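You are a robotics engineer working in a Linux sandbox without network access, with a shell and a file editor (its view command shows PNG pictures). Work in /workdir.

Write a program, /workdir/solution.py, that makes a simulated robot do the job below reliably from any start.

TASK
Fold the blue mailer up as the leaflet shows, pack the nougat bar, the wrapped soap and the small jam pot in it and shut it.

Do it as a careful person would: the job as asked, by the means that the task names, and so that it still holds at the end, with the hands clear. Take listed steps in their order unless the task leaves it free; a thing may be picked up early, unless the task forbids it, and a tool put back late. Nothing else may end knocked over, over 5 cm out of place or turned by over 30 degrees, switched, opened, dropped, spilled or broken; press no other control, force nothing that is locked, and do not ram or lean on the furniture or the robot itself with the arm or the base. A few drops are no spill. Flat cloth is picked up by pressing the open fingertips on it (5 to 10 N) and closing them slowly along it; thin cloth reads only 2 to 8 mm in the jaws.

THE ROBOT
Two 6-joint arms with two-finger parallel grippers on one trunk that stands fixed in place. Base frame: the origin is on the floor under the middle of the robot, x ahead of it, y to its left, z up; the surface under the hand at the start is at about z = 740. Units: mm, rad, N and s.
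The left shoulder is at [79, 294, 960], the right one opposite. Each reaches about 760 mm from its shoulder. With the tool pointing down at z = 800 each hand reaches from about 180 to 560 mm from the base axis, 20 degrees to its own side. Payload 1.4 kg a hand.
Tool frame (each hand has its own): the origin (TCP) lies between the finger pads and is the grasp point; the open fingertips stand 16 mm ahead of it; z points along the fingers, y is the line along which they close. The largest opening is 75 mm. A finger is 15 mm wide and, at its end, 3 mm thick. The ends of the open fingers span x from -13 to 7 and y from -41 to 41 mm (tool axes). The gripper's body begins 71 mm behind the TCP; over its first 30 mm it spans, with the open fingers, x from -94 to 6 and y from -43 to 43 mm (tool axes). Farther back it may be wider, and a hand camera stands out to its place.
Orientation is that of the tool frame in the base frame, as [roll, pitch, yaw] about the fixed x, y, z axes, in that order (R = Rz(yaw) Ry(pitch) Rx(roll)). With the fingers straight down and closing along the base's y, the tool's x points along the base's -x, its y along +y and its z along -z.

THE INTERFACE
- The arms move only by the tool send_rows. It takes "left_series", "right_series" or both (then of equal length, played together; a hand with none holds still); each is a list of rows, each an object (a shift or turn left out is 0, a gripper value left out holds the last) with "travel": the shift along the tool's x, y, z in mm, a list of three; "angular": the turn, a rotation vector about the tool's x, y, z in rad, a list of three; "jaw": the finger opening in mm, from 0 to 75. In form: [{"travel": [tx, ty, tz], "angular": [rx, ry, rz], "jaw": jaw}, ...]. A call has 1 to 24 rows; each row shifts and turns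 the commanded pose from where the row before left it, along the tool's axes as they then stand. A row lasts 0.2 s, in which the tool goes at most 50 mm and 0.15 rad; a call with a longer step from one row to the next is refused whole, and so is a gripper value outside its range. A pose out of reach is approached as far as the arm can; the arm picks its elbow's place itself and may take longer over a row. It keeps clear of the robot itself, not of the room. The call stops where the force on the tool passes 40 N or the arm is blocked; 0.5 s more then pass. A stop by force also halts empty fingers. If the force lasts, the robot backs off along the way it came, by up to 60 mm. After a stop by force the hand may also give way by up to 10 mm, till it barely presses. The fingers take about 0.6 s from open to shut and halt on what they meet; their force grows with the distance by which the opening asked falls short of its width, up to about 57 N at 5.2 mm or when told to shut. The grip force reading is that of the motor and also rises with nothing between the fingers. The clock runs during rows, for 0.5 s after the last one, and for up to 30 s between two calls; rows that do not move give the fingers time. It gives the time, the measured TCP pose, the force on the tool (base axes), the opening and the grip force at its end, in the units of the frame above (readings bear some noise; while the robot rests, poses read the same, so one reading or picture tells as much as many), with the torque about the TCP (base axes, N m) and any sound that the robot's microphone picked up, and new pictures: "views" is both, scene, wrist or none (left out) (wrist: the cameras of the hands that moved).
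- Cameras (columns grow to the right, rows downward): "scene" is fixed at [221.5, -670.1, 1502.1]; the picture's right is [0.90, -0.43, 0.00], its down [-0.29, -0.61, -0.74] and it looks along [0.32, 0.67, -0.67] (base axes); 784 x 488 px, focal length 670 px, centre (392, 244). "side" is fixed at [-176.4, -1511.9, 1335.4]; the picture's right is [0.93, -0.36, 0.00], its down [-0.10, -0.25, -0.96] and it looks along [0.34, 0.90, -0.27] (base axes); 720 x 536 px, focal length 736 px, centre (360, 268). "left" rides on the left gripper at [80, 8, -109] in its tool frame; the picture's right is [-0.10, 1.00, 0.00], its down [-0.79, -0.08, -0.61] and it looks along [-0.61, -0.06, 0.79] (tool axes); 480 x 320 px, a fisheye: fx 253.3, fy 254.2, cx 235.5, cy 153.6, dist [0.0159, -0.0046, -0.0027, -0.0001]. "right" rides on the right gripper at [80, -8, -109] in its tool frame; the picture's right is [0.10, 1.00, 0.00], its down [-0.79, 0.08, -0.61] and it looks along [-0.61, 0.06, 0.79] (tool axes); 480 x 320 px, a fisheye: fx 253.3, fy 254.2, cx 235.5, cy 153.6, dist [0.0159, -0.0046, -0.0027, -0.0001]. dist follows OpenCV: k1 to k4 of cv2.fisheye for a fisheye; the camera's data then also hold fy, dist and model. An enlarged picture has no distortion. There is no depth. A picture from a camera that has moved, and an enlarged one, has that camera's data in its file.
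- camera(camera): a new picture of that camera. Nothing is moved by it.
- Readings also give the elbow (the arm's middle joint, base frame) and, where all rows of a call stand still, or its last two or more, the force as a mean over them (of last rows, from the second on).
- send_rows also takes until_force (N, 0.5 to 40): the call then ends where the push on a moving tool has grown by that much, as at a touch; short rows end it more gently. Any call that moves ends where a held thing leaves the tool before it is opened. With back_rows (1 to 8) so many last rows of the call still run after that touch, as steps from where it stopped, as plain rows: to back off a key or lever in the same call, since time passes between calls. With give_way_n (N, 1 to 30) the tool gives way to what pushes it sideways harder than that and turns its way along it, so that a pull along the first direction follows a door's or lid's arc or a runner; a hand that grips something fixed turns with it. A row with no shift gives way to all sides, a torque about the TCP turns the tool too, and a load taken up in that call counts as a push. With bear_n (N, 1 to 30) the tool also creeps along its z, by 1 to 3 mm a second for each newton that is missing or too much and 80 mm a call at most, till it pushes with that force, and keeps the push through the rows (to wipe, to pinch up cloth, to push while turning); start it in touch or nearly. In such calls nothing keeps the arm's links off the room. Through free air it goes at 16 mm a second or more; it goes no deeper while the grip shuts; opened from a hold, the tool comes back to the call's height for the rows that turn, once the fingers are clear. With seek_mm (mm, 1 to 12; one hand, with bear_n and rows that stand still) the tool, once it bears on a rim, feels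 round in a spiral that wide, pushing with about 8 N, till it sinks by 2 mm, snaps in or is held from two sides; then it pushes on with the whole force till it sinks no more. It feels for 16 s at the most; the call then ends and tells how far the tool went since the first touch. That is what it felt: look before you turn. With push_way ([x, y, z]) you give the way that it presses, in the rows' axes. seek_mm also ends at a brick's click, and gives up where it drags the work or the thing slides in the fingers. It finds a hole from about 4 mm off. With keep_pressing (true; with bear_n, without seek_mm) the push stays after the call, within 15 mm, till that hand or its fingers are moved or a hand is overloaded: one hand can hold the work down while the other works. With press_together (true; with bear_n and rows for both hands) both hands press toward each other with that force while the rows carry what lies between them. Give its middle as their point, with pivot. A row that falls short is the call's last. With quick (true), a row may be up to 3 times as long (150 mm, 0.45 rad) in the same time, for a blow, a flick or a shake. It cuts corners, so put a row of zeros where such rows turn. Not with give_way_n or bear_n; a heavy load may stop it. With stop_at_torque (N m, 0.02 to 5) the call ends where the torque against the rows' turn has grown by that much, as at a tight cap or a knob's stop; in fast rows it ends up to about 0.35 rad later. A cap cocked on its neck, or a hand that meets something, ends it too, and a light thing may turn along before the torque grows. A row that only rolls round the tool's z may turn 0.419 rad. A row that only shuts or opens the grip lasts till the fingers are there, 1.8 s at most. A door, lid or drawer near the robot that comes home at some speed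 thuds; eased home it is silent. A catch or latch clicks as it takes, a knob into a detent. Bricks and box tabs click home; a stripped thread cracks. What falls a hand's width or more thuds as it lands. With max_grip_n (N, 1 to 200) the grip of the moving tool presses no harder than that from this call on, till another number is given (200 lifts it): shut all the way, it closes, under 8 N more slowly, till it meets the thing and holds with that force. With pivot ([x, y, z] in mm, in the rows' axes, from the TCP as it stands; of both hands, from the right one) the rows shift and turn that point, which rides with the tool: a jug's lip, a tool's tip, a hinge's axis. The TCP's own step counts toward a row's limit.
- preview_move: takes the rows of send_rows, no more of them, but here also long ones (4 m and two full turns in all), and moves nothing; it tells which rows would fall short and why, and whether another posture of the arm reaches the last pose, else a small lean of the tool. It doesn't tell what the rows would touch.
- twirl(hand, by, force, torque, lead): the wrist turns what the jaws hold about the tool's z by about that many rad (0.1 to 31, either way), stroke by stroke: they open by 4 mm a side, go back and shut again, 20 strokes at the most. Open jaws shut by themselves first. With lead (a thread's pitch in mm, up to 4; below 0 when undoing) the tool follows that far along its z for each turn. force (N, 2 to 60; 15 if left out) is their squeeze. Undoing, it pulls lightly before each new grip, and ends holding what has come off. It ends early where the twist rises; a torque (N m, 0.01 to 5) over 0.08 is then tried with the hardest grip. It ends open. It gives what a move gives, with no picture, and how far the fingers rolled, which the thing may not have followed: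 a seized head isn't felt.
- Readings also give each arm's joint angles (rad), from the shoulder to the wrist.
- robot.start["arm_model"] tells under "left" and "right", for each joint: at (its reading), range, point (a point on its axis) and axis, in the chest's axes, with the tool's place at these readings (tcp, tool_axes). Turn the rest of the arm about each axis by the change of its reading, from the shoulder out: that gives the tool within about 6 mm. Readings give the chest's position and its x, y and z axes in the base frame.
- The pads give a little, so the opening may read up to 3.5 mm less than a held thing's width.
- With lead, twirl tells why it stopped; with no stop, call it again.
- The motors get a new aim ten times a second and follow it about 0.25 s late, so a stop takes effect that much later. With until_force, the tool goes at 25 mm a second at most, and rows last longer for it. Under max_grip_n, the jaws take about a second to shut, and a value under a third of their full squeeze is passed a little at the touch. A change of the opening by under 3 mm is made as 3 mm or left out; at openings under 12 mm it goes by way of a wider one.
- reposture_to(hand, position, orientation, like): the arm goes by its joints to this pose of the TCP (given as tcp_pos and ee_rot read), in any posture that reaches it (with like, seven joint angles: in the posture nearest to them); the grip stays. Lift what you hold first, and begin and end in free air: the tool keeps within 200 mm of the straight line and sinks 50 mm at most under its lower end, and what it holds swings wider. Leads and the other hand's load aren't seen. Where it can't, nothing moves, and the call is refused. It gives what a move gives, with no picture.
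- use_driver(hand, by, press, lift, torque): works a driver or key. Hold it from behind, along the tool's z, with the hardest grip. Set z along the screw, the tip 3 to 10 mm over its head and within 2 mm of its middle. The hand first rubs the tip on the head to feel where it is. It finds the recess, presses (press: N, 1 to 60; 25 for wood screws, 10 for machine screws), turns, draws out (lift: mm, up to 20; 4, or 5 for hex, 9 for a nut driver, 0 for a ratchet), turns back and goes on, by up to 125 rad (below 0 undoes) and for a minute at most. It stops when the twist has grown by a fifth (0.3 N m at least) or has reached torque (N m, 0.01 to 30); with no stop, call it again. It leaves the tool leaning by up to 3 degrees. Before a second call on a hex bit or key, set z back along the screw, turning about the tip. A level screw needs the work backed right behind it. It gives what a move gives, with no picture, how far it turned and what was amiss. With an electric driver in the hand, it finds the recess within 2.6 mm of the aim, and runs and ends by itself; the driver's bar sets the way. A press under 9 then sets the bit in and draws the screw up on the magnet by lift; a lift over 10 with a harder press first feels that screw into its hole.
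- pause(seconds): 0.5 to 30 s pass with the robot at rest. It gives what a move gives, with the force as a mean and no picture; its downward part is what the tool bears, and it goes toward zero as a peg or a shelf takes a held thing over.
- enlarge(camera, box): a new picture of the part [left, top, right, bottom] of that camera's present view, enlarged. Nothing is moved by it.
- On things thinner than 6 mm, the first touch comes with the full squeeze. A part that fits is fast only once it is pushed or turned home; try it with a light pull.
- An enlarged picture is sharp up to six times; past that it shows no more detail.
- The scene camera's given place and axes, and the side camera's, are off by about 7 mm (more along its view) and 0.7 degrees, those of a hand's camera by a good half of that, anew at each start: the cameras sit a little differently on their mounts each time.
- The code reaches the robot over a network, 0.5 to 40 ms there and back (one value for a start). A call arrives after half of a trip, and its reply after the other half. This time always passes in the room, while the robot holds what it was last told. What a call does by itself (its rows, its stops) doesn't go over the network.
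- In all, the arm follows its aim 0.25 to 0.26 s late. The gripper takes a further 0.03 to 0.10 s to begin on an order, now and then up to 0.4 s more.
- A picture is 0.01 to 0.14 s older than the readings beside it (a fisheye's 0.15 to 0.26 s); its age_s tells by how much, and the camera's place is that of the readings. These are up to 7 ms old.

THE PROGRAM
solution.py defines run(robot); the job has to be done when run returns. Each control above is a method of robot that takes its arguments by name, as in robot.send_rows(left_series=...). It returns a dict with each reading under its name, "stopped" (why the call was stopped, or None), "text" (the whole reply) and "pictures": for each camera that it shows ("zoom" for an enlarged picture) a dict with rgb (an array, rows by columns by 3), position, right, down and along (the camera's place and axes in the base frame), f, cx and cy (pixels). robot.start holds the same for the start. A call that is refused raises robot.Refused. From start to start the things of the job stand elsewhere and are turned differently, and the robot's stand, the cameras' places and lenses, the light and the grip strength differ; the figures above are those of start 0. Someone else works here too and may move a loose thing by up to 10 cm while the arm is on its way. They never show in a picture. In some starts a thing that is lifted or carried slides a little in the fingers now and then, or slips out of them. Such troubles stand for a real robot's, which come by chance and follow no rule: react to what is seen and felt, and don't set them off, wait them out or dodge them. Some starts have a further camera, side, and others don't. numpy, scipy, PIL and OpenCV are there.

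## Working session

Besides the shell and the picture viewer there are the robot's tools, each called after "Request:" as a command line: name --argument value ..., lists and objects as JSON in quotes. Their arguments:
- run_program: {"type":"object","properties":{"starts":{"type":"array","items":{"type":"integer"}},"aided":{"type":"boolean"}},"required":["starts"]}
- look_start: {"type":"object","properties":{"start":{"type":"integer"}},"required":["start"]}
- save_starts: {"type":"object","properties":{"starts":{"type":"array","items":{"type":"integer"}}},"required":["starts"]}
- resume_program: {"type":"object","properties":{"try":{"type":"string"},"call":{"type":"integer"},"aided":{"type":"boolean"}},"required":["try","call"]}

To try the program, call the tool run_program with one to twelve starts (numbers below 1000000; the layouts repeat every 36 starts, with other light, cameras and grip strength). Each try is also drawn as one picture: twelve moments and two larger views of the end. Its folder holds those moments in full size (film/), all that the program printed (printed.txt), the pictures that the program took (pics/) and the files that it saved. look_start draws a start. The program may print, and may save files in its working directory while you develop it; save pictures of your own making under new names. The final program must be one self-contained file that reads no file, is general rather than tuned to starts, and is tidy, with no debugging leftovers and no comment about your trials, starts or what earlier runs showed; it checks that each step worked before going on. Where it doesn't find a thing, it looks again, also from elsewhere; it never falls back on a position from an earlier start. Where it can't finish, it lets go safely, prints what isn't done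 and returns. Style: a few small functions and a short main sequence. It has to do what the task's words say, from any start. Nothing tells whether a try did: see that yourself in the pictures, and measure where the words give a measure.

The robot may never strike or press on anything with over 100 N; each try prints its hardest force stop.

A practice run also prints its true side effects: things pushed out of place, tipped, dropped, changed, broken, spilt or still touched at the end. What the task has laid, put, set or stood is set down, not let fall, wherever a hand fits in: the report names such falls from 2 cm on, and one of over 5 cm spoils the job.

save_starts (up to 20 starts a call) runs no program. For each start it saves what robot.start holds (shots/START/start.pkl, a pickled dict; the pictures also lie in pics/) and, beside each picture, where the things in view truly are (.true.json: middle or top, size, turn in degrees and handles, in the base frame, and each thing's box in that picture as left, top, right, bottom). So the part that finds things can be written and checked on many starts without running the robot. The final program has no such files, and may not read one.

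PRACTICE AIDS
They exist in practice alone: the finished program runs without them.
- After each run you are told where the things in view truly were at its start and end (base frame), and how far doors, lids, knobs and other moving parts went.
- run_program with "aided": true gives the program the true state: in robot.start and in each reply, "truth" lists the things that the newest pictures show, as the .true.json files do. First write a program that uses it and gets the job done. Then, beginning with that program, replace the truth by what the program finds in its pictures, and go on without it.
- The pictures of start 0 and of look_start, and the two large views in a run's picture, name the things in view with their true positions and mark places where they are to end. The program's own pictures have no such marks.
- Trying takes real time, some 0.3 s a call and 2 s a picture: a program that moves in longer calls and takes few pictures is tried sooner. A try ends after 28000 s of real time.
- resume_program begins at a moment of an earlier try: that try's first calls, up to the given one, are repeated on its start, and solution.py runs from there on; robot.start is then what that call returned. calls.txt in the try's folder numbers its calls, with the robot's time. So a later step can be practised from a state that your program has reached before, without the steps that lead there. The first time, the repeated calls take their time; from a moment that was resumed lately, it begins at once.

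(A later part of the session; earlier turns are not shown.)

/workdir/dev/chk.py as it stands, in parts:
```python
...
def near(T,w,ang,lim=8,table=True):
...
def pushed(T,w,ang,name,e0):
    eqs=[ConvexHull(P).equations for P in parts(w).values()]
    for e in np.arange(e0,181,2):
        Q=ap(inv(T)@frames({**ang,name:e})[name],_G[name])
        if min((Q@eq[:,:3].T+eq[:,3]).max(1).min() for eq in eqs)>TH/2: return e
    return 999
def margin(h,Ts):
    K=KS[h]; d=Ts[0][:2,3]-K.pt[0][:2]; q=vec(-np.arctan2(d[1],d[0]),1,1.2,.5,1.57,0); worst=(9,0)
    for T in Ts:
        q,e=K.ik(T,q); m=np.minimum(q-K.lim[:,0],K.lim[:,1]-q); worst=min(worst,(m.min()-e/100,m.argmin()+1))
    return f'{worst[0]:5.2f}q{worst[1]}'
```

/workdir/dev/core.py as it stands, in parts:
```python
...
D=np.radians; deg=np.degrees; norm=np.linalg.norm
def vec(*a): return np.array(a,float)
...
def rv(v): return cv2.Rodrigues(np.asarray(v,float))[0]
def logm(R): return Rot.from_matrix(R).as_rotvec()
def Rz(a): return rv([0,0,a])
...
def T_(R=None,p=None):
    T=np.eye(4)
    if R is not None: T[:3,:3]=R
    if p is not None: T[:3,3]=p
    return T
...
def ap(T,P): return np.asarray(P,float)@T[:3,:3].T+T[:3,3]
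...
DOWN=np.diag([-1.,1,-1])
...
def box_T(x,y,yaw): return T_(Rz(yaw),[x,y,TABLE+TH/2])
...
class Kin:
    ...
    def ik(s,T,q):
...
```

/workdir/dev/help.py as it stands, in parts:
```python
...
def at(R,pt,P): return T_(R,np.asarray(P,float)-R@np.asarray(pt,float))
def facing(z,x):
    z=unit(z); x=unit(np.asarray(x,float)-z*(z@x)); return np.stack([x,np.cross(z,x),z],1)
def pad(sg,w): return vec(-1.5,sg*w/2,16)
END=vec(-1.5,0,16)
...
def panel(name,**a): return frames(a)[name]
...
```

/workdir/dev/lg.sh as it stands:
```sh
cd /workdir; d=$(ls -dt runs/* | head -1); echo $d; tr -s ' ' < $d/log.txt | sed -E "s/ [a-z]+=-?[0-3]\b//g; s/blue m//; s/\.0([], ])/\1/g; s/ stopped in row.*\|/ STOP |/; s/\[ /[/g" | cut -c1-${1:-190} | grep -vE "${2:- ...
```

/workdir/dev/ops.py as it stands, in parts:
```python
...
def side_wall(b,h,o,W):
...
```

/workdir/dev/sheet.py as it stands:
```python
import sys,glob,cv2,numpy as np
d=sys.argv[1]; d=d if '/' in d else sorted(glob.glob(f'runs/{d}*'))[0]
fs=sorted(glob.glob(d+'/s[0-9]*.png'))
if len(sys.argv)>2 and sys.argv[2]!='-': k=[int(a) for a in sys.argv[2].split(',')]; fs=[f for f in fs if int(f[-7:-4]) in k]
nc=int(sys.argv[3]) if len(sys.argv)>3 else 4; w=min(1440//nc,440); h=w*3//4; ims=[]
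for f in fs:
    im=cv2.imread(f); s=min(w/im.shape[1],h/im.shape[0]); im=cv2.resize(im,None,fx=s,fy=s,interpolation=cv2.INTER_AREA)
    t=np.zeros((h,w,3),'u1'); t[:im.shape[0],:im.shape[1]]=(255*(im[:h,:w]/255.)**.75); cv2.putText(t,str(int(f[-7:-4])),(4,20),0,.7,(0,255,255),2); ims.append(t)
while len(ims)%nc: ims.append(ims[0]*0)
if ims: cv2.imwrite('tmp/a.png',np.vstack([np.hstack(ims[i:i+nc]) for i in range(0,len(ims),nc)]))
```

```bash
cd /workdir; sh dev/lg.sh 230 'SNAP' - 4
```

```text
runs/045_start1
193 l 247.7 to [-9.3 90. 76.5] err [6.6 -0.1 0.1] F [0.6 0.7 -2.7] w 21.6 | rfe=92 lwt=79 rbe=92 liw=100 low=90 lfe=90 lbe=90 fw=86 [384, -181, 741] yaw-115 tilt0
194 l 248.8 to [-9.3 88. 66.5] err [6. 0.2 2.9] F [1.1 -0.6 1.6] w 0 | lwt=79 rfe=92 rbe=92 liw=100 low=90 lfe=90 lbe=90 fw=86 [384, -181, 741] yaw-115 tilt0
 TEXT ['heard: click, click']
195 l 250 to [-9.3 88. 61.5] err [1.8 2.2 -2.5] F [-3.9 1.2 25.4] w 0 | lwt=90 rfe=92 rbe=92 liw=90 low=90 lfe=90 lbe=90 fw=86 [384, -181, 741] yaw-115 tilt0
196 l 251 to [-9.3 88. 75.5] err [5.3 0.2 0.7] F [5.6 -2.6 -0.8] w 0 | rfe=92 lwt=90 rbe=92 liw=90 low=90 lfe=90 lbe=90 fw=86 [384, -181, 741] yaw-115 tilt0
197 l 252.4 to [-9.3 90. 26.5] err [7.6 -0.9 3.1] F [-1.4 1.1 2.1] w 25.9 | liw=90 low=90 lwt=90 lfe=90 rfe=92 rbe=92 lbe=90 fw=86 [384, -181, 741] yaw-115 tilt0
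198 l 253.5 to [-9.3 90. 24.5] err [7.2 -1. 3.8] F [2.7 -2.4 4.6] w 8.6 | liw=91 low=90 lwt=90 lfe=90 rfe=92 rbe=92 lbe=90 fw=86 [384, -181, 741] yaw-115 tilt0
199 r 255.2 to [-23.7 -90.2 81.1] err [-1. -0.5 -2. ] F [0.4 -0.6 -2.6] w 30 | liw=91 low=90 lwt=90 lfe=90 lbe=90 rfe=84 rbe=83 fw=86 bw=88 [384, -181, 742] yaw-115 tilt0
 T liw=91 low=90 lwt=90 lfe=90 lbe=90 rfe=84 rbe=83 fw=86 [384, -181, 742] yaw-115 tilt0
SAVED left at call 201
202 r 257.9 to [71.8 -246.7 55.7] err [0.3 -0.7 -1.7] F [0.1 -0.2 2.1] w 0 | liw=91 low=90 lwt=90 lfe=90 lbe=90 fw=87 bw=89 [384, -181, 741] yaw-115 tilt0
203 l 259.6 to [-20.2 96.4 49.6] err [5.3 0.1 -0.7] F [5.2 -1.1 -2.6] w 8.6 | liw=91 low=90 lwt=90 lfe=90 lbe=90 fw=87 bw=89 [397, -177, 783] yaw-101 tilt13
204 r 260.6 to [-9.3 -189.4 55.7] err [1.5 -2. -1.2] F [1.7 -3.6 -0.5] w 0 | liw=91 low=90 lwt=90 lfe=90 lbe=90 row=4 fw=87 bw=89 [397, -175, 781] yaw-101 tilt13
205 r 261.7 to [-9.3 -179.4 62.7] err [1.2 -1.7 -2.5] F [1.9 -5.4 -3.9] w 0 | 
205 l 261.7 to [-9.3 90. 24.5] err [5.2 -1.5 2.1] F [-5.5 5.2 11.3] w 8.6 | liw=90 low=90 lwt=90 riw=8 lfe=90 lbe=90 rwt=9 row=32 rfe=84 fw=87 [398, -181, 744] yaw-100 tilt1
206 r 263.3 to [-9.3 -118. 81.2] err [1.1 -1. -1. ] F [1.8 -3.3 -1.3] w 69.4 | liw=90 low=90 lwt=90 lfe=90 rwt=7 riw=6 lbe=90 row=89 rfe=89 rbe=89 [398, -181, 743] yaw-100 tilt1
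207 r 264.8 to [-9.3 -70.5 58.3] err [4.1 -4.2 -0.6] F [-1.7 -4.9 6.8] w 69.6 | liw=90 low=90 rwt=57 lwt=90 lfe=90 riw=12 row=90 rfe=90 lbe=90 rbe=90 [400, -179, 741] yaw-100 tilt0
208 r 267.2 to [-9.3 -76.6 17.6] err [6.6 -1.2 1.1] F [-2.1 -1.4 4.3] w 36.2 | liw=90 low=90 riw=48 row=90 lwt=90 rfe=90 lfe=90 rwt=99 lbe=90 rbe=90 fw=87 [400, -178, 741] yaw-100 tilt0
 TEXT ['stopped in row 6 (right hand): the held thing left the tool; the commanded pose is now the measured one']
210 r 269.5 to [-9.3 -90. 13.5] err [5.4 -2. -0.3] F [-0. 0.7 -0.2] w 14.2 STOP | row=90 riw=109 liw=90 low=90 rfe=90 lwt=90 lfe=90 rwt=70 lbe=90 rbe=90 fw=87 [400, -178, 742] yaw-101 tilt0
211 r 270.6 to [-9.3 -90. 15. ] err [3.4 -1.3 0.3] F [1.9 0.1 -4.5] w 8.4 | row=90 riw=107 liw=90 low=90 rfe=90 lwt=91 lfe=90 rwt=73 lbe=90 rbe=90 fw=87 [399, -179, 743] yaw-101 tilt1
213 r 272.2 to [-9.3 -90. 76.5] err [-0.2 -0.4 -1.3] F [-0.5 0.4 -4.6] w 22.6 | liw=90 low=90 lwt=91 lfe=90 rwt=76 lbe=90 riw=103 rfe=90 row=90 rbe=90 [399, -179, 742] yaw-101 tilt0
214 r 273.3 to [-9.3 -88. 66.5] err [-0.2 1. -0.1] F [0.7 0.2 1.5] w 0 | liw=90 low=90 lwt=91 lfe=90 rwt=77 lbe=90 riw=102 rfe=90 row=90 rbe=90 [399, -179, 742] yaw-101 tilt0
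 TEXT ['heard: click, click', 'stops so far: 1, the hardest at 40 N', 'stopped in row 3 (right hand): the force on the tool passed its limit at 40 N (the readings are from after the stop); the commanded pose is now the measured on
215 r 274.7 to [-9.3 -88. 61.5] err [-0.6 0.7 0.7] F [-2.5 -0.7 4. ] w 0 STOP | liw=90 low=90 lwt=91 rwt=95 lfe=90 lbe=90 rfe=90 riw=85 row=90 rbe=90 [399, -179, 742] yaw-101 tilt0
 TEXT ['stops so far: 1, the hardest at 40 N']
216 r 275.4 to [-9.3 -88. 75.5] err [-2.5 -2.7 -3.7] F [-0.2 -0. -6.5] w 0 | liw=89 low=90 lwt=91 rwt=90 lfe=90 lbe=90 riw=89 rfe=90 row=90 rbe=90 [396, -186, 746] yaw-101 tilt3
 T liw=89 low=90 lwt=91 rwt=90 lfe=90 lbe=90 riw=89 rfe=90 row=90 rbe=90 [396, -186, 746] yaw-101 tilt3
SAVED tray at call 220
```

View /workdir/tmp/a.png

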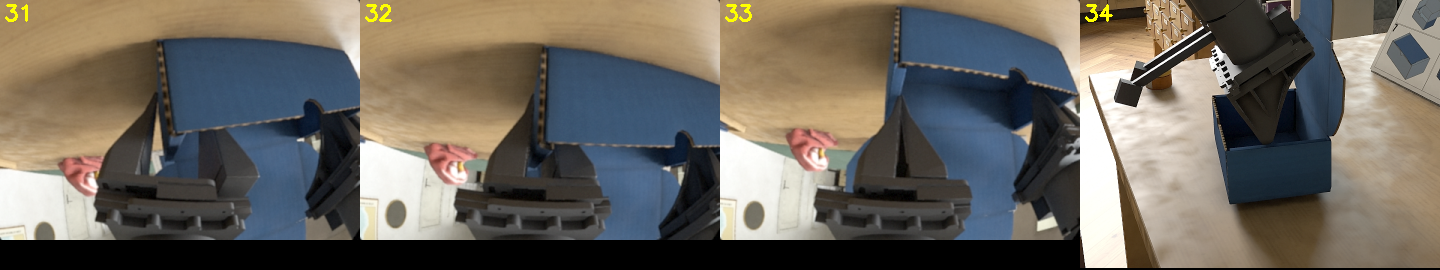

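```bash
cd /workdir
cat >> dev/ops.py <<'E'
def front_grip(s,z,side=0,v=45,wall=86): return panel('front',front=wall)@at(Rz(-s*D(side))@facing(U,s*V),END,(-56.5-z,s*v,0))
def tuck_grip(s,tilt=0): return at(Rz(s*D(tilt))@facing(-s*V,-U),END,(227.5+29,s*60,0))
def wing_path(s,pitch=25,back=86,lid=-2,r=40):
    F=panel('lid',back=back,lid=lid); R=Rz(s*D(pitch))@facing(-s*V,-U); front=np.sign(R[2,1])
    way=((-22,150,30),(-14,114,30),(10,114,36),(26,104,46),(33,86,52),(31,68,48),(21,55,36),(10,49,20),(4,48,9))
    return [F@at(R,pad(front,w),(117.7+r,s*v,n)) for n,v,w in way],[w for *_,w in way]
E
cat > tmp/c1.py <<'E'
exec(open('/workdir/dev/chk.py').read())
A=dict(front=86,back=86,fearL=90,fearR=90,bearL=90,bearR=90,lid=-2,**{k+n:90 for k in('outer','top','inner') for n in'LR'})
print('front hold',near(front_grip(1,30),20,A),near(front_grip(1,30,25),20,A))
for t in(0,15):
  for a in(0,60,100,120,135): print('tuck',t,a,near(panel('tuck',**A,tuck=a)@tuck_grip(-1,t),3,{**A,'tuck':a}))
e=0
for T,w in zip(*wing_path(-1)):
    e=pushed(T,w,{**A,'tuck':60},'wingR',e); print(e,near(T,w,{**A,'tuck':60,'wingR':min(e,180)}),ap(T,END))
for x,y,yaw in((400,-175,-10),(400,-100,-10),(390,-60,0),(390,0,0),(400,-100,-25),(400,-100,15)):
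    B=box_T(x,y,D(yaw)); out=[]
    for h,s in(('left',1),('right',-1)):
        out+=[h[0],'hold',*[margin(h,[B@front_grip(s,30,sd)]) for sd in(0,25)],'tuck',*[margin(h,[B@panel('tuck',**A,tuck=a)@tuck_grip(s,t) for a in range(0,121,10)]) for t in(0,15)],'wing',margin(h,[B@T for T in wing_path(s)[0]])]
    print(x,y,yaw,*out)
E
python3 tmp/c1.py
```

```text
front hold {} {}
tuck 0 0 {'f+:tuck': 0, 'f-:tuck': 0}
tuck 0 60 {'f+:tuck': 0, 'f-:tuck': 0}
tuck 0 100 {'f+:tuck': 0, 'f-:tuck': 0, 'body:wingR': 7}
tuck 0 120 {'f+:tuck': 0, 'f+:wingR': 8, 'g+:wingR': 3, 'f-:tuck': 0, 'body:wingR': -5}
tuck 0 135 {'f+:lid': 7, 'f+:tuck': 0, 'f+:wingR': 4, 'g+:wingR': -2, 'f-:tuck': 0, 'body:wingR': -5}
tuck 15 0 {'f+:tuck': 0, 'f-:tuck': 0}
tuck 15 60 {'f+:tuck': 0, 'f-:tuck': 0, 'body:wingR': 8}
tuck 15 100 {'f+:tuck': 0, 'f+:wingR': 3, 'g+:wingR': -1, 'f-:tuck': 0, 'body:wingR': -9}
tuck 15 120 {'f+:lid': 6, 'f+:tuck': 0, 'f+:wingR': 0, 'g+:wingR': -2, 'f-:tuck': 0, 'f-:wingR': 8, 'body:wingR': -7}
tuck 15 135 {'f+:lid': 3, 'f+:tuck': 0, 'f+:wingR': -2, 'g+:wingR': -5, 'f-:lid': 7, 'f-:tuck': 0, 'f-:wingR': 6, 'g-:wingR': 8, 'body:wingR': -6}
0 {'cam:table': -56, 'bar:table': -37} [ 101.7 -150.    97. ]
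0 {'f+:wingR': 7, 'cam:table': -55, 'bar:table': -36} [  93.8 -114.    97.8]
0 {'cam:table': -53, 'bar:table': -34} [  72.9 -114.   100. ]
0 {'cam:table': -51, 'bar:table': -33} [  62.  -104.   101.1]
0 {'cam:table': -51, 'bar:table': -33} [ 58.  -86.  101.6]
0 {'cam:table': -51, 'bar:table': -33} [ 58.  -68.  101.6]
0 {'body:wingR': 1, 'cam:table': -51, 'bar:table': -33} [ 62.  -55.  101.1]
168 {'f+:wingR': 1, 'g+:outerR': 6, 'g+:topR': 6, 'g+:wingR': 8, 'cam:table': -52, 'bar:table': -33} [ 65.  -49.  100.8]
176 {'f+:back': 8, 'f+:lid': 3, 'f+:topR': 8, 'f+:wingR': 0, 'g+:back': 6, 'g+:lid': 3, 'g+:outerR': 5, 'g+:topR': 6, 'g+:wingR': 3, 'f-:back': 8, 'f-:lid': 4, 'f-:wingR': 4, 'g-:back': 6, 'g-:lid': 4, 'g-:outerR': 6, 'g-:wingR': 4, 'cam:table': -52, 'bar:table': -33} [ 65.4 -48.  100.8]
400 -175 -10 l hold  0.20q4  1.00q4 tuck  0.07q6 -1.49q6 wing -1.63q4 r hold  0.84q3  0.61q3 tuck -5.27q4 -6.28q4 wing -3.13q2
400 -100 -10 l hold  0.62q4  1.13q4 tuck  0.07q6 -4.32q4 wing -2.61q4 r hold  0.96q4  0.69q3 tuck -0.33q4 -6.26q4 wing -6.63q4
390 -60 0 l hold  0.71q4  1.10q3 tuck -0.10q4 -2.57q4 wing -3.78q4 r hold  0.95q4  0.77q3 tuck -0.36q5 -6.34q4 wing -6.40q2
390 0 0 l hold  0.85q4  0.91q3 tuck -0.22q4 -5.66q4 wing -4.97q4 r hold  0.85q4  0.91q3 tuck -0.22q4 -5.67q4 wing -4.98q4
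400 -100 -25 l hold  0.68q4  0.84q6 tuck -2.60q4 -5.43q2 wing -1.79q4 r hold  0.91q4  0.66q3 tuck -1.52q4 -3.90q4 wing -6.46q2
400 -100 15 l hold  0.48q4  1.26q4 tuck -0.44q4 -1.06q4 wing -3.96q4 r hold  0.81q6  0.57q6 tuck -4.31q4 -4.15q4 wing -2.26q4
```

```bash
cd /workdir; sed -i 's/R=Rz(s\*D(pitch))@facing(-s\*V,-U)/R=Rz(-s*D(pitch))@facing(-s*V,-U)/; s/return at(Rz(s\*D(tilt))@facing(-s\*V,-U),END,(227.5+29,s\*60,0))/return at(Rz(-s*D(tilt))@facing(-s*V,-U),END,(227.5+29,s*60,0))/' dev/ops.py
cat >> dev/chk.py <<'E'
def between(A,B,n): w=logm(A[:3,:3].T@B[:3,:3]); return [T_(A[:3,:3]@rv(w*i/n),A[:3,3]+(B-A)[:3,3]*i/n) for i in range(1,n+1)]
def dense(Ts,ws,n=6): return [(T,w) for A,B,a,c in zip(Ts,Ts[1:],ws,ws[1:]) for T,w in zip(between(A,B,n),np.linspace(a,c,n+1)[1:])]
def margin(h,Ts,show=False):
    K=KS[h]; d=Ts[0][:2,3]-K.pt[0][:2]; az=-np.arctan2(d[1],d[0]); H=T_(DOWN,[290,K.pt[0][1]*.8,950]); q0,_=K.ik(H,K.q0)
    for T in between(H,Ts[0],12): q0,_=K.ik(T,q0)
    best=(-99,0)
    for q in(q0,vec(az,1,1.2,.5,1.57,0)):
        worst=(9,0); Q=[]
        for T in Ts:
            q,e=K.ik(T,q); Q.append(q); m=np.minimum(q-K.lim[:,0],K.lim[:,1]-q); worst=min(worst,(m.min()-e/100,m.argmin()+1))
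        if worst>best: best=worst; bq=Q
    if show: print(np.round(bq[0],2).tolist(),np.round(bq[-1],2).tolist())
    return f'{best[0]:5.2f}q{best[1]}'
E
cat > tmp/c1.py <<'E'
exec(open('/workdir/dev/chk.py').read())
print(np.round(KS['left'].lim,2).tolist())
A=dict(front=86,back=86,fearL=90,fearR=90,bearL=90,bearR=90,lid=-2,**{k+n:90 for k in('outer','top','inner') for n in'LR'})
for t in(15,30):
  for a in(100,120,135): print('tuck',t,a,near(panel('tuck',**A,tuck=a)@tuck_grip(-1,t),3,{**A,'tuck':a}))
e=0
for i,(T,w) in enumerate(dense(*wing_path(-1))):
    e=pushed(T,w,{**A,'tuck':60},'wingR',e)
    if i%6==5: print(e,near(T,w,{**A,'tuck':60,'wingR':min(e,180)},5),ap(T,END))
for x,y,yaw in((400,-175,-10),(400,-100,-10),(390,-60,0),(390,0,0),(400,-100,-25),(400,-100,15),(400,-100,30),(400,0,-20)):
    B=box_T(x,y,D(yaw)); out=[]
    for h,s in(('left',1),('right',-1)):
        out+=[h[0],'tuck',*[margin(h,[B@panel('tuck',**A,tuck=a)@tuck_grip(s,t) for a in range(0,121,10)]) for t in(0,15,30)],'wing',*[margin(h,[B@T for T in wing_path(s,p)[0]]) for p in(25,40)]]
    print(x,y,yaw,*out)
E
python3 tmp/c1.py
```

```text
[[-2.58, 3.02], [-1.54, 2.06], [0.03, 3.05], [-1.54, 1.54], [0.03, 3.11], [-2.06, 2.06]]
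tuck 15 100 {'f+:tuck': 0, 'f-:tuck': 0}
tuck 15 120 {'f+:tuck': 0, 'f-:tuck': 0, 'body:outerR': 7, 'body:topR': 8, 'body:wingR': 5}
tuck 15 135 {'f+:tuck': 0, 'g+:wingR': 7, 'f-:tuck': 0, 'body:outerR': 7, 'body:topR': 7, 'body:wingR': -5}
tuck 30 100 {'f+:tuck': 0, 'f-:tuck': 0}
tuck 30 120 {'f+:tuck': 0, 'f-:tuck': 0, 'body:front': 3, 'body:fearR': 3, 'body:outerR': 1, 'body:topR': 2, 'body:innerR': 2}
tuck 30 135 {'f+:tuck': 0, 'g+:topR': 7, 'g+:innerR': 7, 'f-:tuck': 0, 'body:fearR': -14, 'body:bearR': 8, 'body:outerR': -16, 'body:topR': -16, 'body:innerR': -11, 'body:wingR': 4}
0 {'f+:wingR': 4} [  93.8 -114.    97.8]
26 {'f+:wingR': 0} [  72.9 -114.   100. ]
58 {'f+:wingR': 1} [  62.  -104.   101.1]
90 {'f+:wingR': 0} [ 58.  -86.  101.6]
120 {'f+:wingR': 1} [ 58.  -68.  101.6]
146 {'f+:wingR': 0, 'g+:tuck': -3} [ 62.  -55.  101.1]
168 {'f+:tuck': 3, 'f+:wingR': 1, 'g+:tuck': -9} [ 65.  -49.  100.8]
176 {'f+:lid': 3, 'f+:tuck': 3, 'f+:wingR': 0, 'g+:lid': 3, 'g+:tuck': -8, 'g+:wingR': 2, 'f-:lid': 4, 'f-:tuck': 4, 'f-:wingR': 4, 'g-:lid': 4, 'g-:tuck': 4, 'g-:wingR': 4} [ 65.4 -48.  100.8]
400 -175 -10 l tuck  0.07q6 -0.12q4 -0.74q4 wing  0.43q5 -0.06q3 r tuck -5.27q4 -6.38q3 -4.76q3 wing -0.08q4  0.19q4
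400 -100 -10 l tuck  0.07q6 -0.68q4 -1.59q4 wing  0.38q4  0.20q4 r tuck -0.33q4 -3.28q4 -4.33q3 wing  0.26q6  0.46q6
390 -60 0 l tuck -0.10q4 -1.45q4 -3.13q4 wing  0.41q5  0.67q5 r tuck -0.36q5 -2.68q4 -4.32q3 wing  0.20q4  0.34q4
390 0 0 l tuck -0.22q4 -2.00q4 -3.87q3 wing  0.40q5  0.53q4 r tuck -0.22q4 -2.00q4 -3.88q3 wing  0.40q5  0.53q4
400 -100 -25 l tuck -2.60q4 -0.72q4 -1.22q4 wing -0.53q4 -0.37q4 r tuck -1.52q4 -5.27q3 -5.31q1 wing  0.40q5  0.66q5
400 -100 15 l tuck -0.44q4 -1.55q4 -2.41q4 wing  0.57q5  0.78q5 r tuck -4.31q4 -5.00q4 -4.64q3 wing -1.04q4 -1.21q4
400 -100 30 l tuck -1.00q4 -1.84q4 -2.12q4 wing  0.57q3  0.80q3 r tuck -4.18q4 -4.50q4 -4.22q4 wing -1.60q4 -1.31q4
400 0 -20 l tuck -4.42q4 -2.77q4 -2.70q4 wing -1.06q4 -3.00q2 r tuck -1.18q4 -3.28q3 -4.95q3 wing  0.46q5  0.71q5
```

```bash
cd /workdir; wc -l dev/*.py; cat dev/core.py
```

```text
   41 dev/base0.py
  137 dev/bot.py
   18 dev/bot0.py
   40 dev/calib1.py
   27 dev/calib2.py
   25 dev/calib3.py
   24 dev/calib4.py
   56 dev/chk.py
   98 dev/core.py
   38 dev/help.py
   66 dev/ops.py
    0 dev/ops2.py
   10 dev/sheet.py
   48 dev/vis.py
  628 total
import numpy as np, cv2, pickle, json
from scipy.spatial.transform import Rotation as Rot
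np.set_printoptions(precision=1,suppress=True,linewidth=200)
D=np.radians; deg=np.degrees; norm=np.linalg.norm
def vec(*a): return np.array(a,float)
def unit(v): v=np.asarray(v,float); return v/norm(v)
def rv(v): return cv2.Rodrigues(np.asarray(v,float))[0]
def logm(R): return Rot.from_matrix(R).as_rotvec()
def Rz(a): return rv([0,0,a])
def Ry(a): return rv([0,a,0])
def Rx(a): return rv([a,0,0])
def T_(R=None,p=None):
    T=np.eye(4)
    if R is not None: T[:3,:3]=R
    if p is not None: T[:3,3]=p
    return T
def inv(T): return T_(T[:3,:3].T,-T[:3,:3].T@T[:3,3])
def ap(T,P): return np.asarray(P,float)@T[:3,:3].T+T[:3,3]
def about(p,w):
    R=rv(w); return T_(R,p-R@p)
DOWN=np.diag([-1.,1,-1])
TABLE=740.; TH=2.5
# name: parent, hinge point, hinge axis, outline (flat, mailer frame; z=0 is the mid-plane)
def _panels():
    P={'base':(None,None,None,[(-56.5,-93.3),(56.5,-93.3),(56.5,93.3),(-56.5,93.3)]),
       'front':('base',(-56.5,0),(0,1),[(-56.5,-91),(-56.5,91),(-117.7,91),(-117.7,10),(-111,8),(-107.5,0),(-111,-8),(-117.7,-10),(-117.7,-91)]),
       'back':('base',(56.5,0),(0,-1),[(56.5,-91),(117.7,-91),(117.7,91),(56.5,91)]),
       'lid':('back',(117.7,0),(0,-1),[(117.7,-82),(227.5,-82),(227.5,82),(117.7,82)]),
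       'tuck':('lid',(227.5,0),(0,-1),[(227.5,-78),(262,-78),(270,-76),(277,-71),(281,-64),(282.5,-57),(282.5,57),(281,64),(277,71),(270,76),(262,78),(227.5,78)])}
    for n,s in(('L',1),('R',-1)):
        m=lambda pts:[(u,s*v) for u,v in pts]
        ear=[(60.3,89.9),(115.3,89.9),(113.5,118),(100,143.3),(64,143.3),(60.3,139.5)]
        P['fear'+n]=('front',(0,s*89.9),(s,0),m([(-u,v) for u,v in ear]))
        P['bear'+n]=('back',(0,s*89.9),(s,0),m(ear))
        P['outer'+n]=('base',(0,s*93.3),(s,0),m([(-56.5,93.3),(56.5,93.3),(58,98),(58,154.3),(-58,154.3),(-58,98)]))
        P['top'+n]=('outer'+n,(0,s*154.3),(s,0),m([(-54,154.3),(54,154.3),(54,161.1),(-54,161.1)]))
        P['inner'+n]=('top'+n,(0,s*161.1),(s,0),m([(-54,161.1),(54,161.1),(51,221.3),(-51,221.3)]))
        P['wing'+n]=('lid',(0,s*82),(s,0),m([(121,82),(221,82),(202.5,135),(167,135),(147,122.5),(132,108.5),(124,96)]))
    return P
PANELS=_panels()
def frames(ang):
    F={'base':np.eye(4)}
    for n,(par,p,a,_) in PANELS.items():
        if par: F[n]=F[par]@about(vec(*p,0),vec(*a,0)*D(ang.get(n,0)))
    return F
def box_T(x,y,yaw): return T_(Rz(yaw),[x,y,TABLE+TH/2])
def cam_T(c): return T_(np.stack([c['right'],c['down'],c['along']],1),c['position'])
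def project(c,Pc):
    x,y,z=Pc[...,0],Pc[...,1],Pc[...,2]
    if c.get('model')=='fisheye':
        r=np.maximum(np.hypot(x,y),1e-9); t=np.arctan2(r,z); k=c['dist']; t2=t*t
        s=t*(1+t2*(k[0]+t2*(k[1]+t2*(k[2]+t2*k[3]))))/r
    else: s=1/np.maximum(z,1e-3)
    return np.stack([c['cx']+c['f']*x*s,c['cy']+c.get('fy',c['f'])*y*s],-1)
def sample(im,uv):
    uv=np.asarray(uv,'f4')-.5
    return cv2.remap(im,uv[...,0],uv[...,1],cv2.INTER_LINEAR,borderMode=cv2.BORDER_REPLICATE)
def inside(poly,P):
    poly=np.asarray(poly,float); a=poly; b=np.roll(poly,-1,0); x=P[:,0,None]; y=P[:,1,None]
    c=((a[:,1]>y)!=(b[:,1]>y))&(x<(b[:,0]-a[:,0])*(y-a[:,1])/(b[:,1]-a[:,1]+1e-12)+a[:,0])
    return c.sum(1)%2==1
def outline(step=5):
    out=[]
    for n,(_,_,_,poly) in PANELS.items():
        poly=np.array(poly,float)
        for a,b in zip(poly,np.roll(poly,-1,0)):
            L=norm(b-a); k=int(L//step)
            if k<1: continue
            t=(b-a)/L; nn=vec(t[1],-t[0]); P=a+(b-a)*((np.arange(k)+.5)/k)[:,None]
            if inside(poly,P[:1]+nn*.3)[0]: nn=-nn
            free=np.ones(k,bool)
            for m,(_,_,_,q) in PANELS.items():
                for dd in(1,6): free&=~inside(q,P+nn*dd)
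            out+=[(n,*p,*nn) for p in P[free]]
    return [o[0] for o in out],np.array([o[1:3] for o in out]),np.array([o[3:] for o in out])
class Kin:
    def __init__(s,start,h):
        m=start['arm_model'][h]; i=[0,1,3,4,5,6]; o=np.array(start['chest position'])
        s.q0=np.array(m['at'])[i]; s.lim=np.array(m['range'])[i]; s.pt=np.array(m['point'])[i]+o
        s.ax=np.array([unit(a) for a in np.array(m['axis'])[i]])
        s.T0=T_(Rot.from_matrix(np.array(m['tool_axes']).T).as_matrix(),np.array(m['tcp'])+o)
    def fk(s,q,full=False):
        T=np.eye(4); P=[];A=[]
        for i in range(6):
            P.append(ap(T,s.pt[i])); A.append(T[:3,:3]@s.ax[i]); T=T@about(s.pt[i],s.ax[i]*(q[i]-s.q0[i]))
        T=T@s.T0
        return (T,np.array(P),np.array(A)) if full else T
    def ik(s,T,q):
        q=np.array(q,float)
        for _ in range(40):
            F,P,A=s.fk(q,True); e=np.r_[T[:3,3]-F[:3,3],200*logm(T[:3,:3]@F[:3,:3].T)]
            if norm(e)<.05: break
            J=np.vstack([np.cross(A,F[:3,3]-P).T,200*A.T])
            dq=np.linalg.solve(J.T@J+25*np.eye(6),J.T@e)
            q=np.clip(q+dq*min(1,.5/max(abs(dq).max(),1e-9)),s.lim[:,0],s.lim[:,1])
        return q,norm(e)
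def joints(r,h): return np.array(r[h+'_joint angles'])[[0,1,3,4,5,6]]
def read_T(r,h): return T_(Rot.from_euler('xyz',r[h+'_ee_rot']).as_matrix(),r[h+'_tcp_pos'])
```

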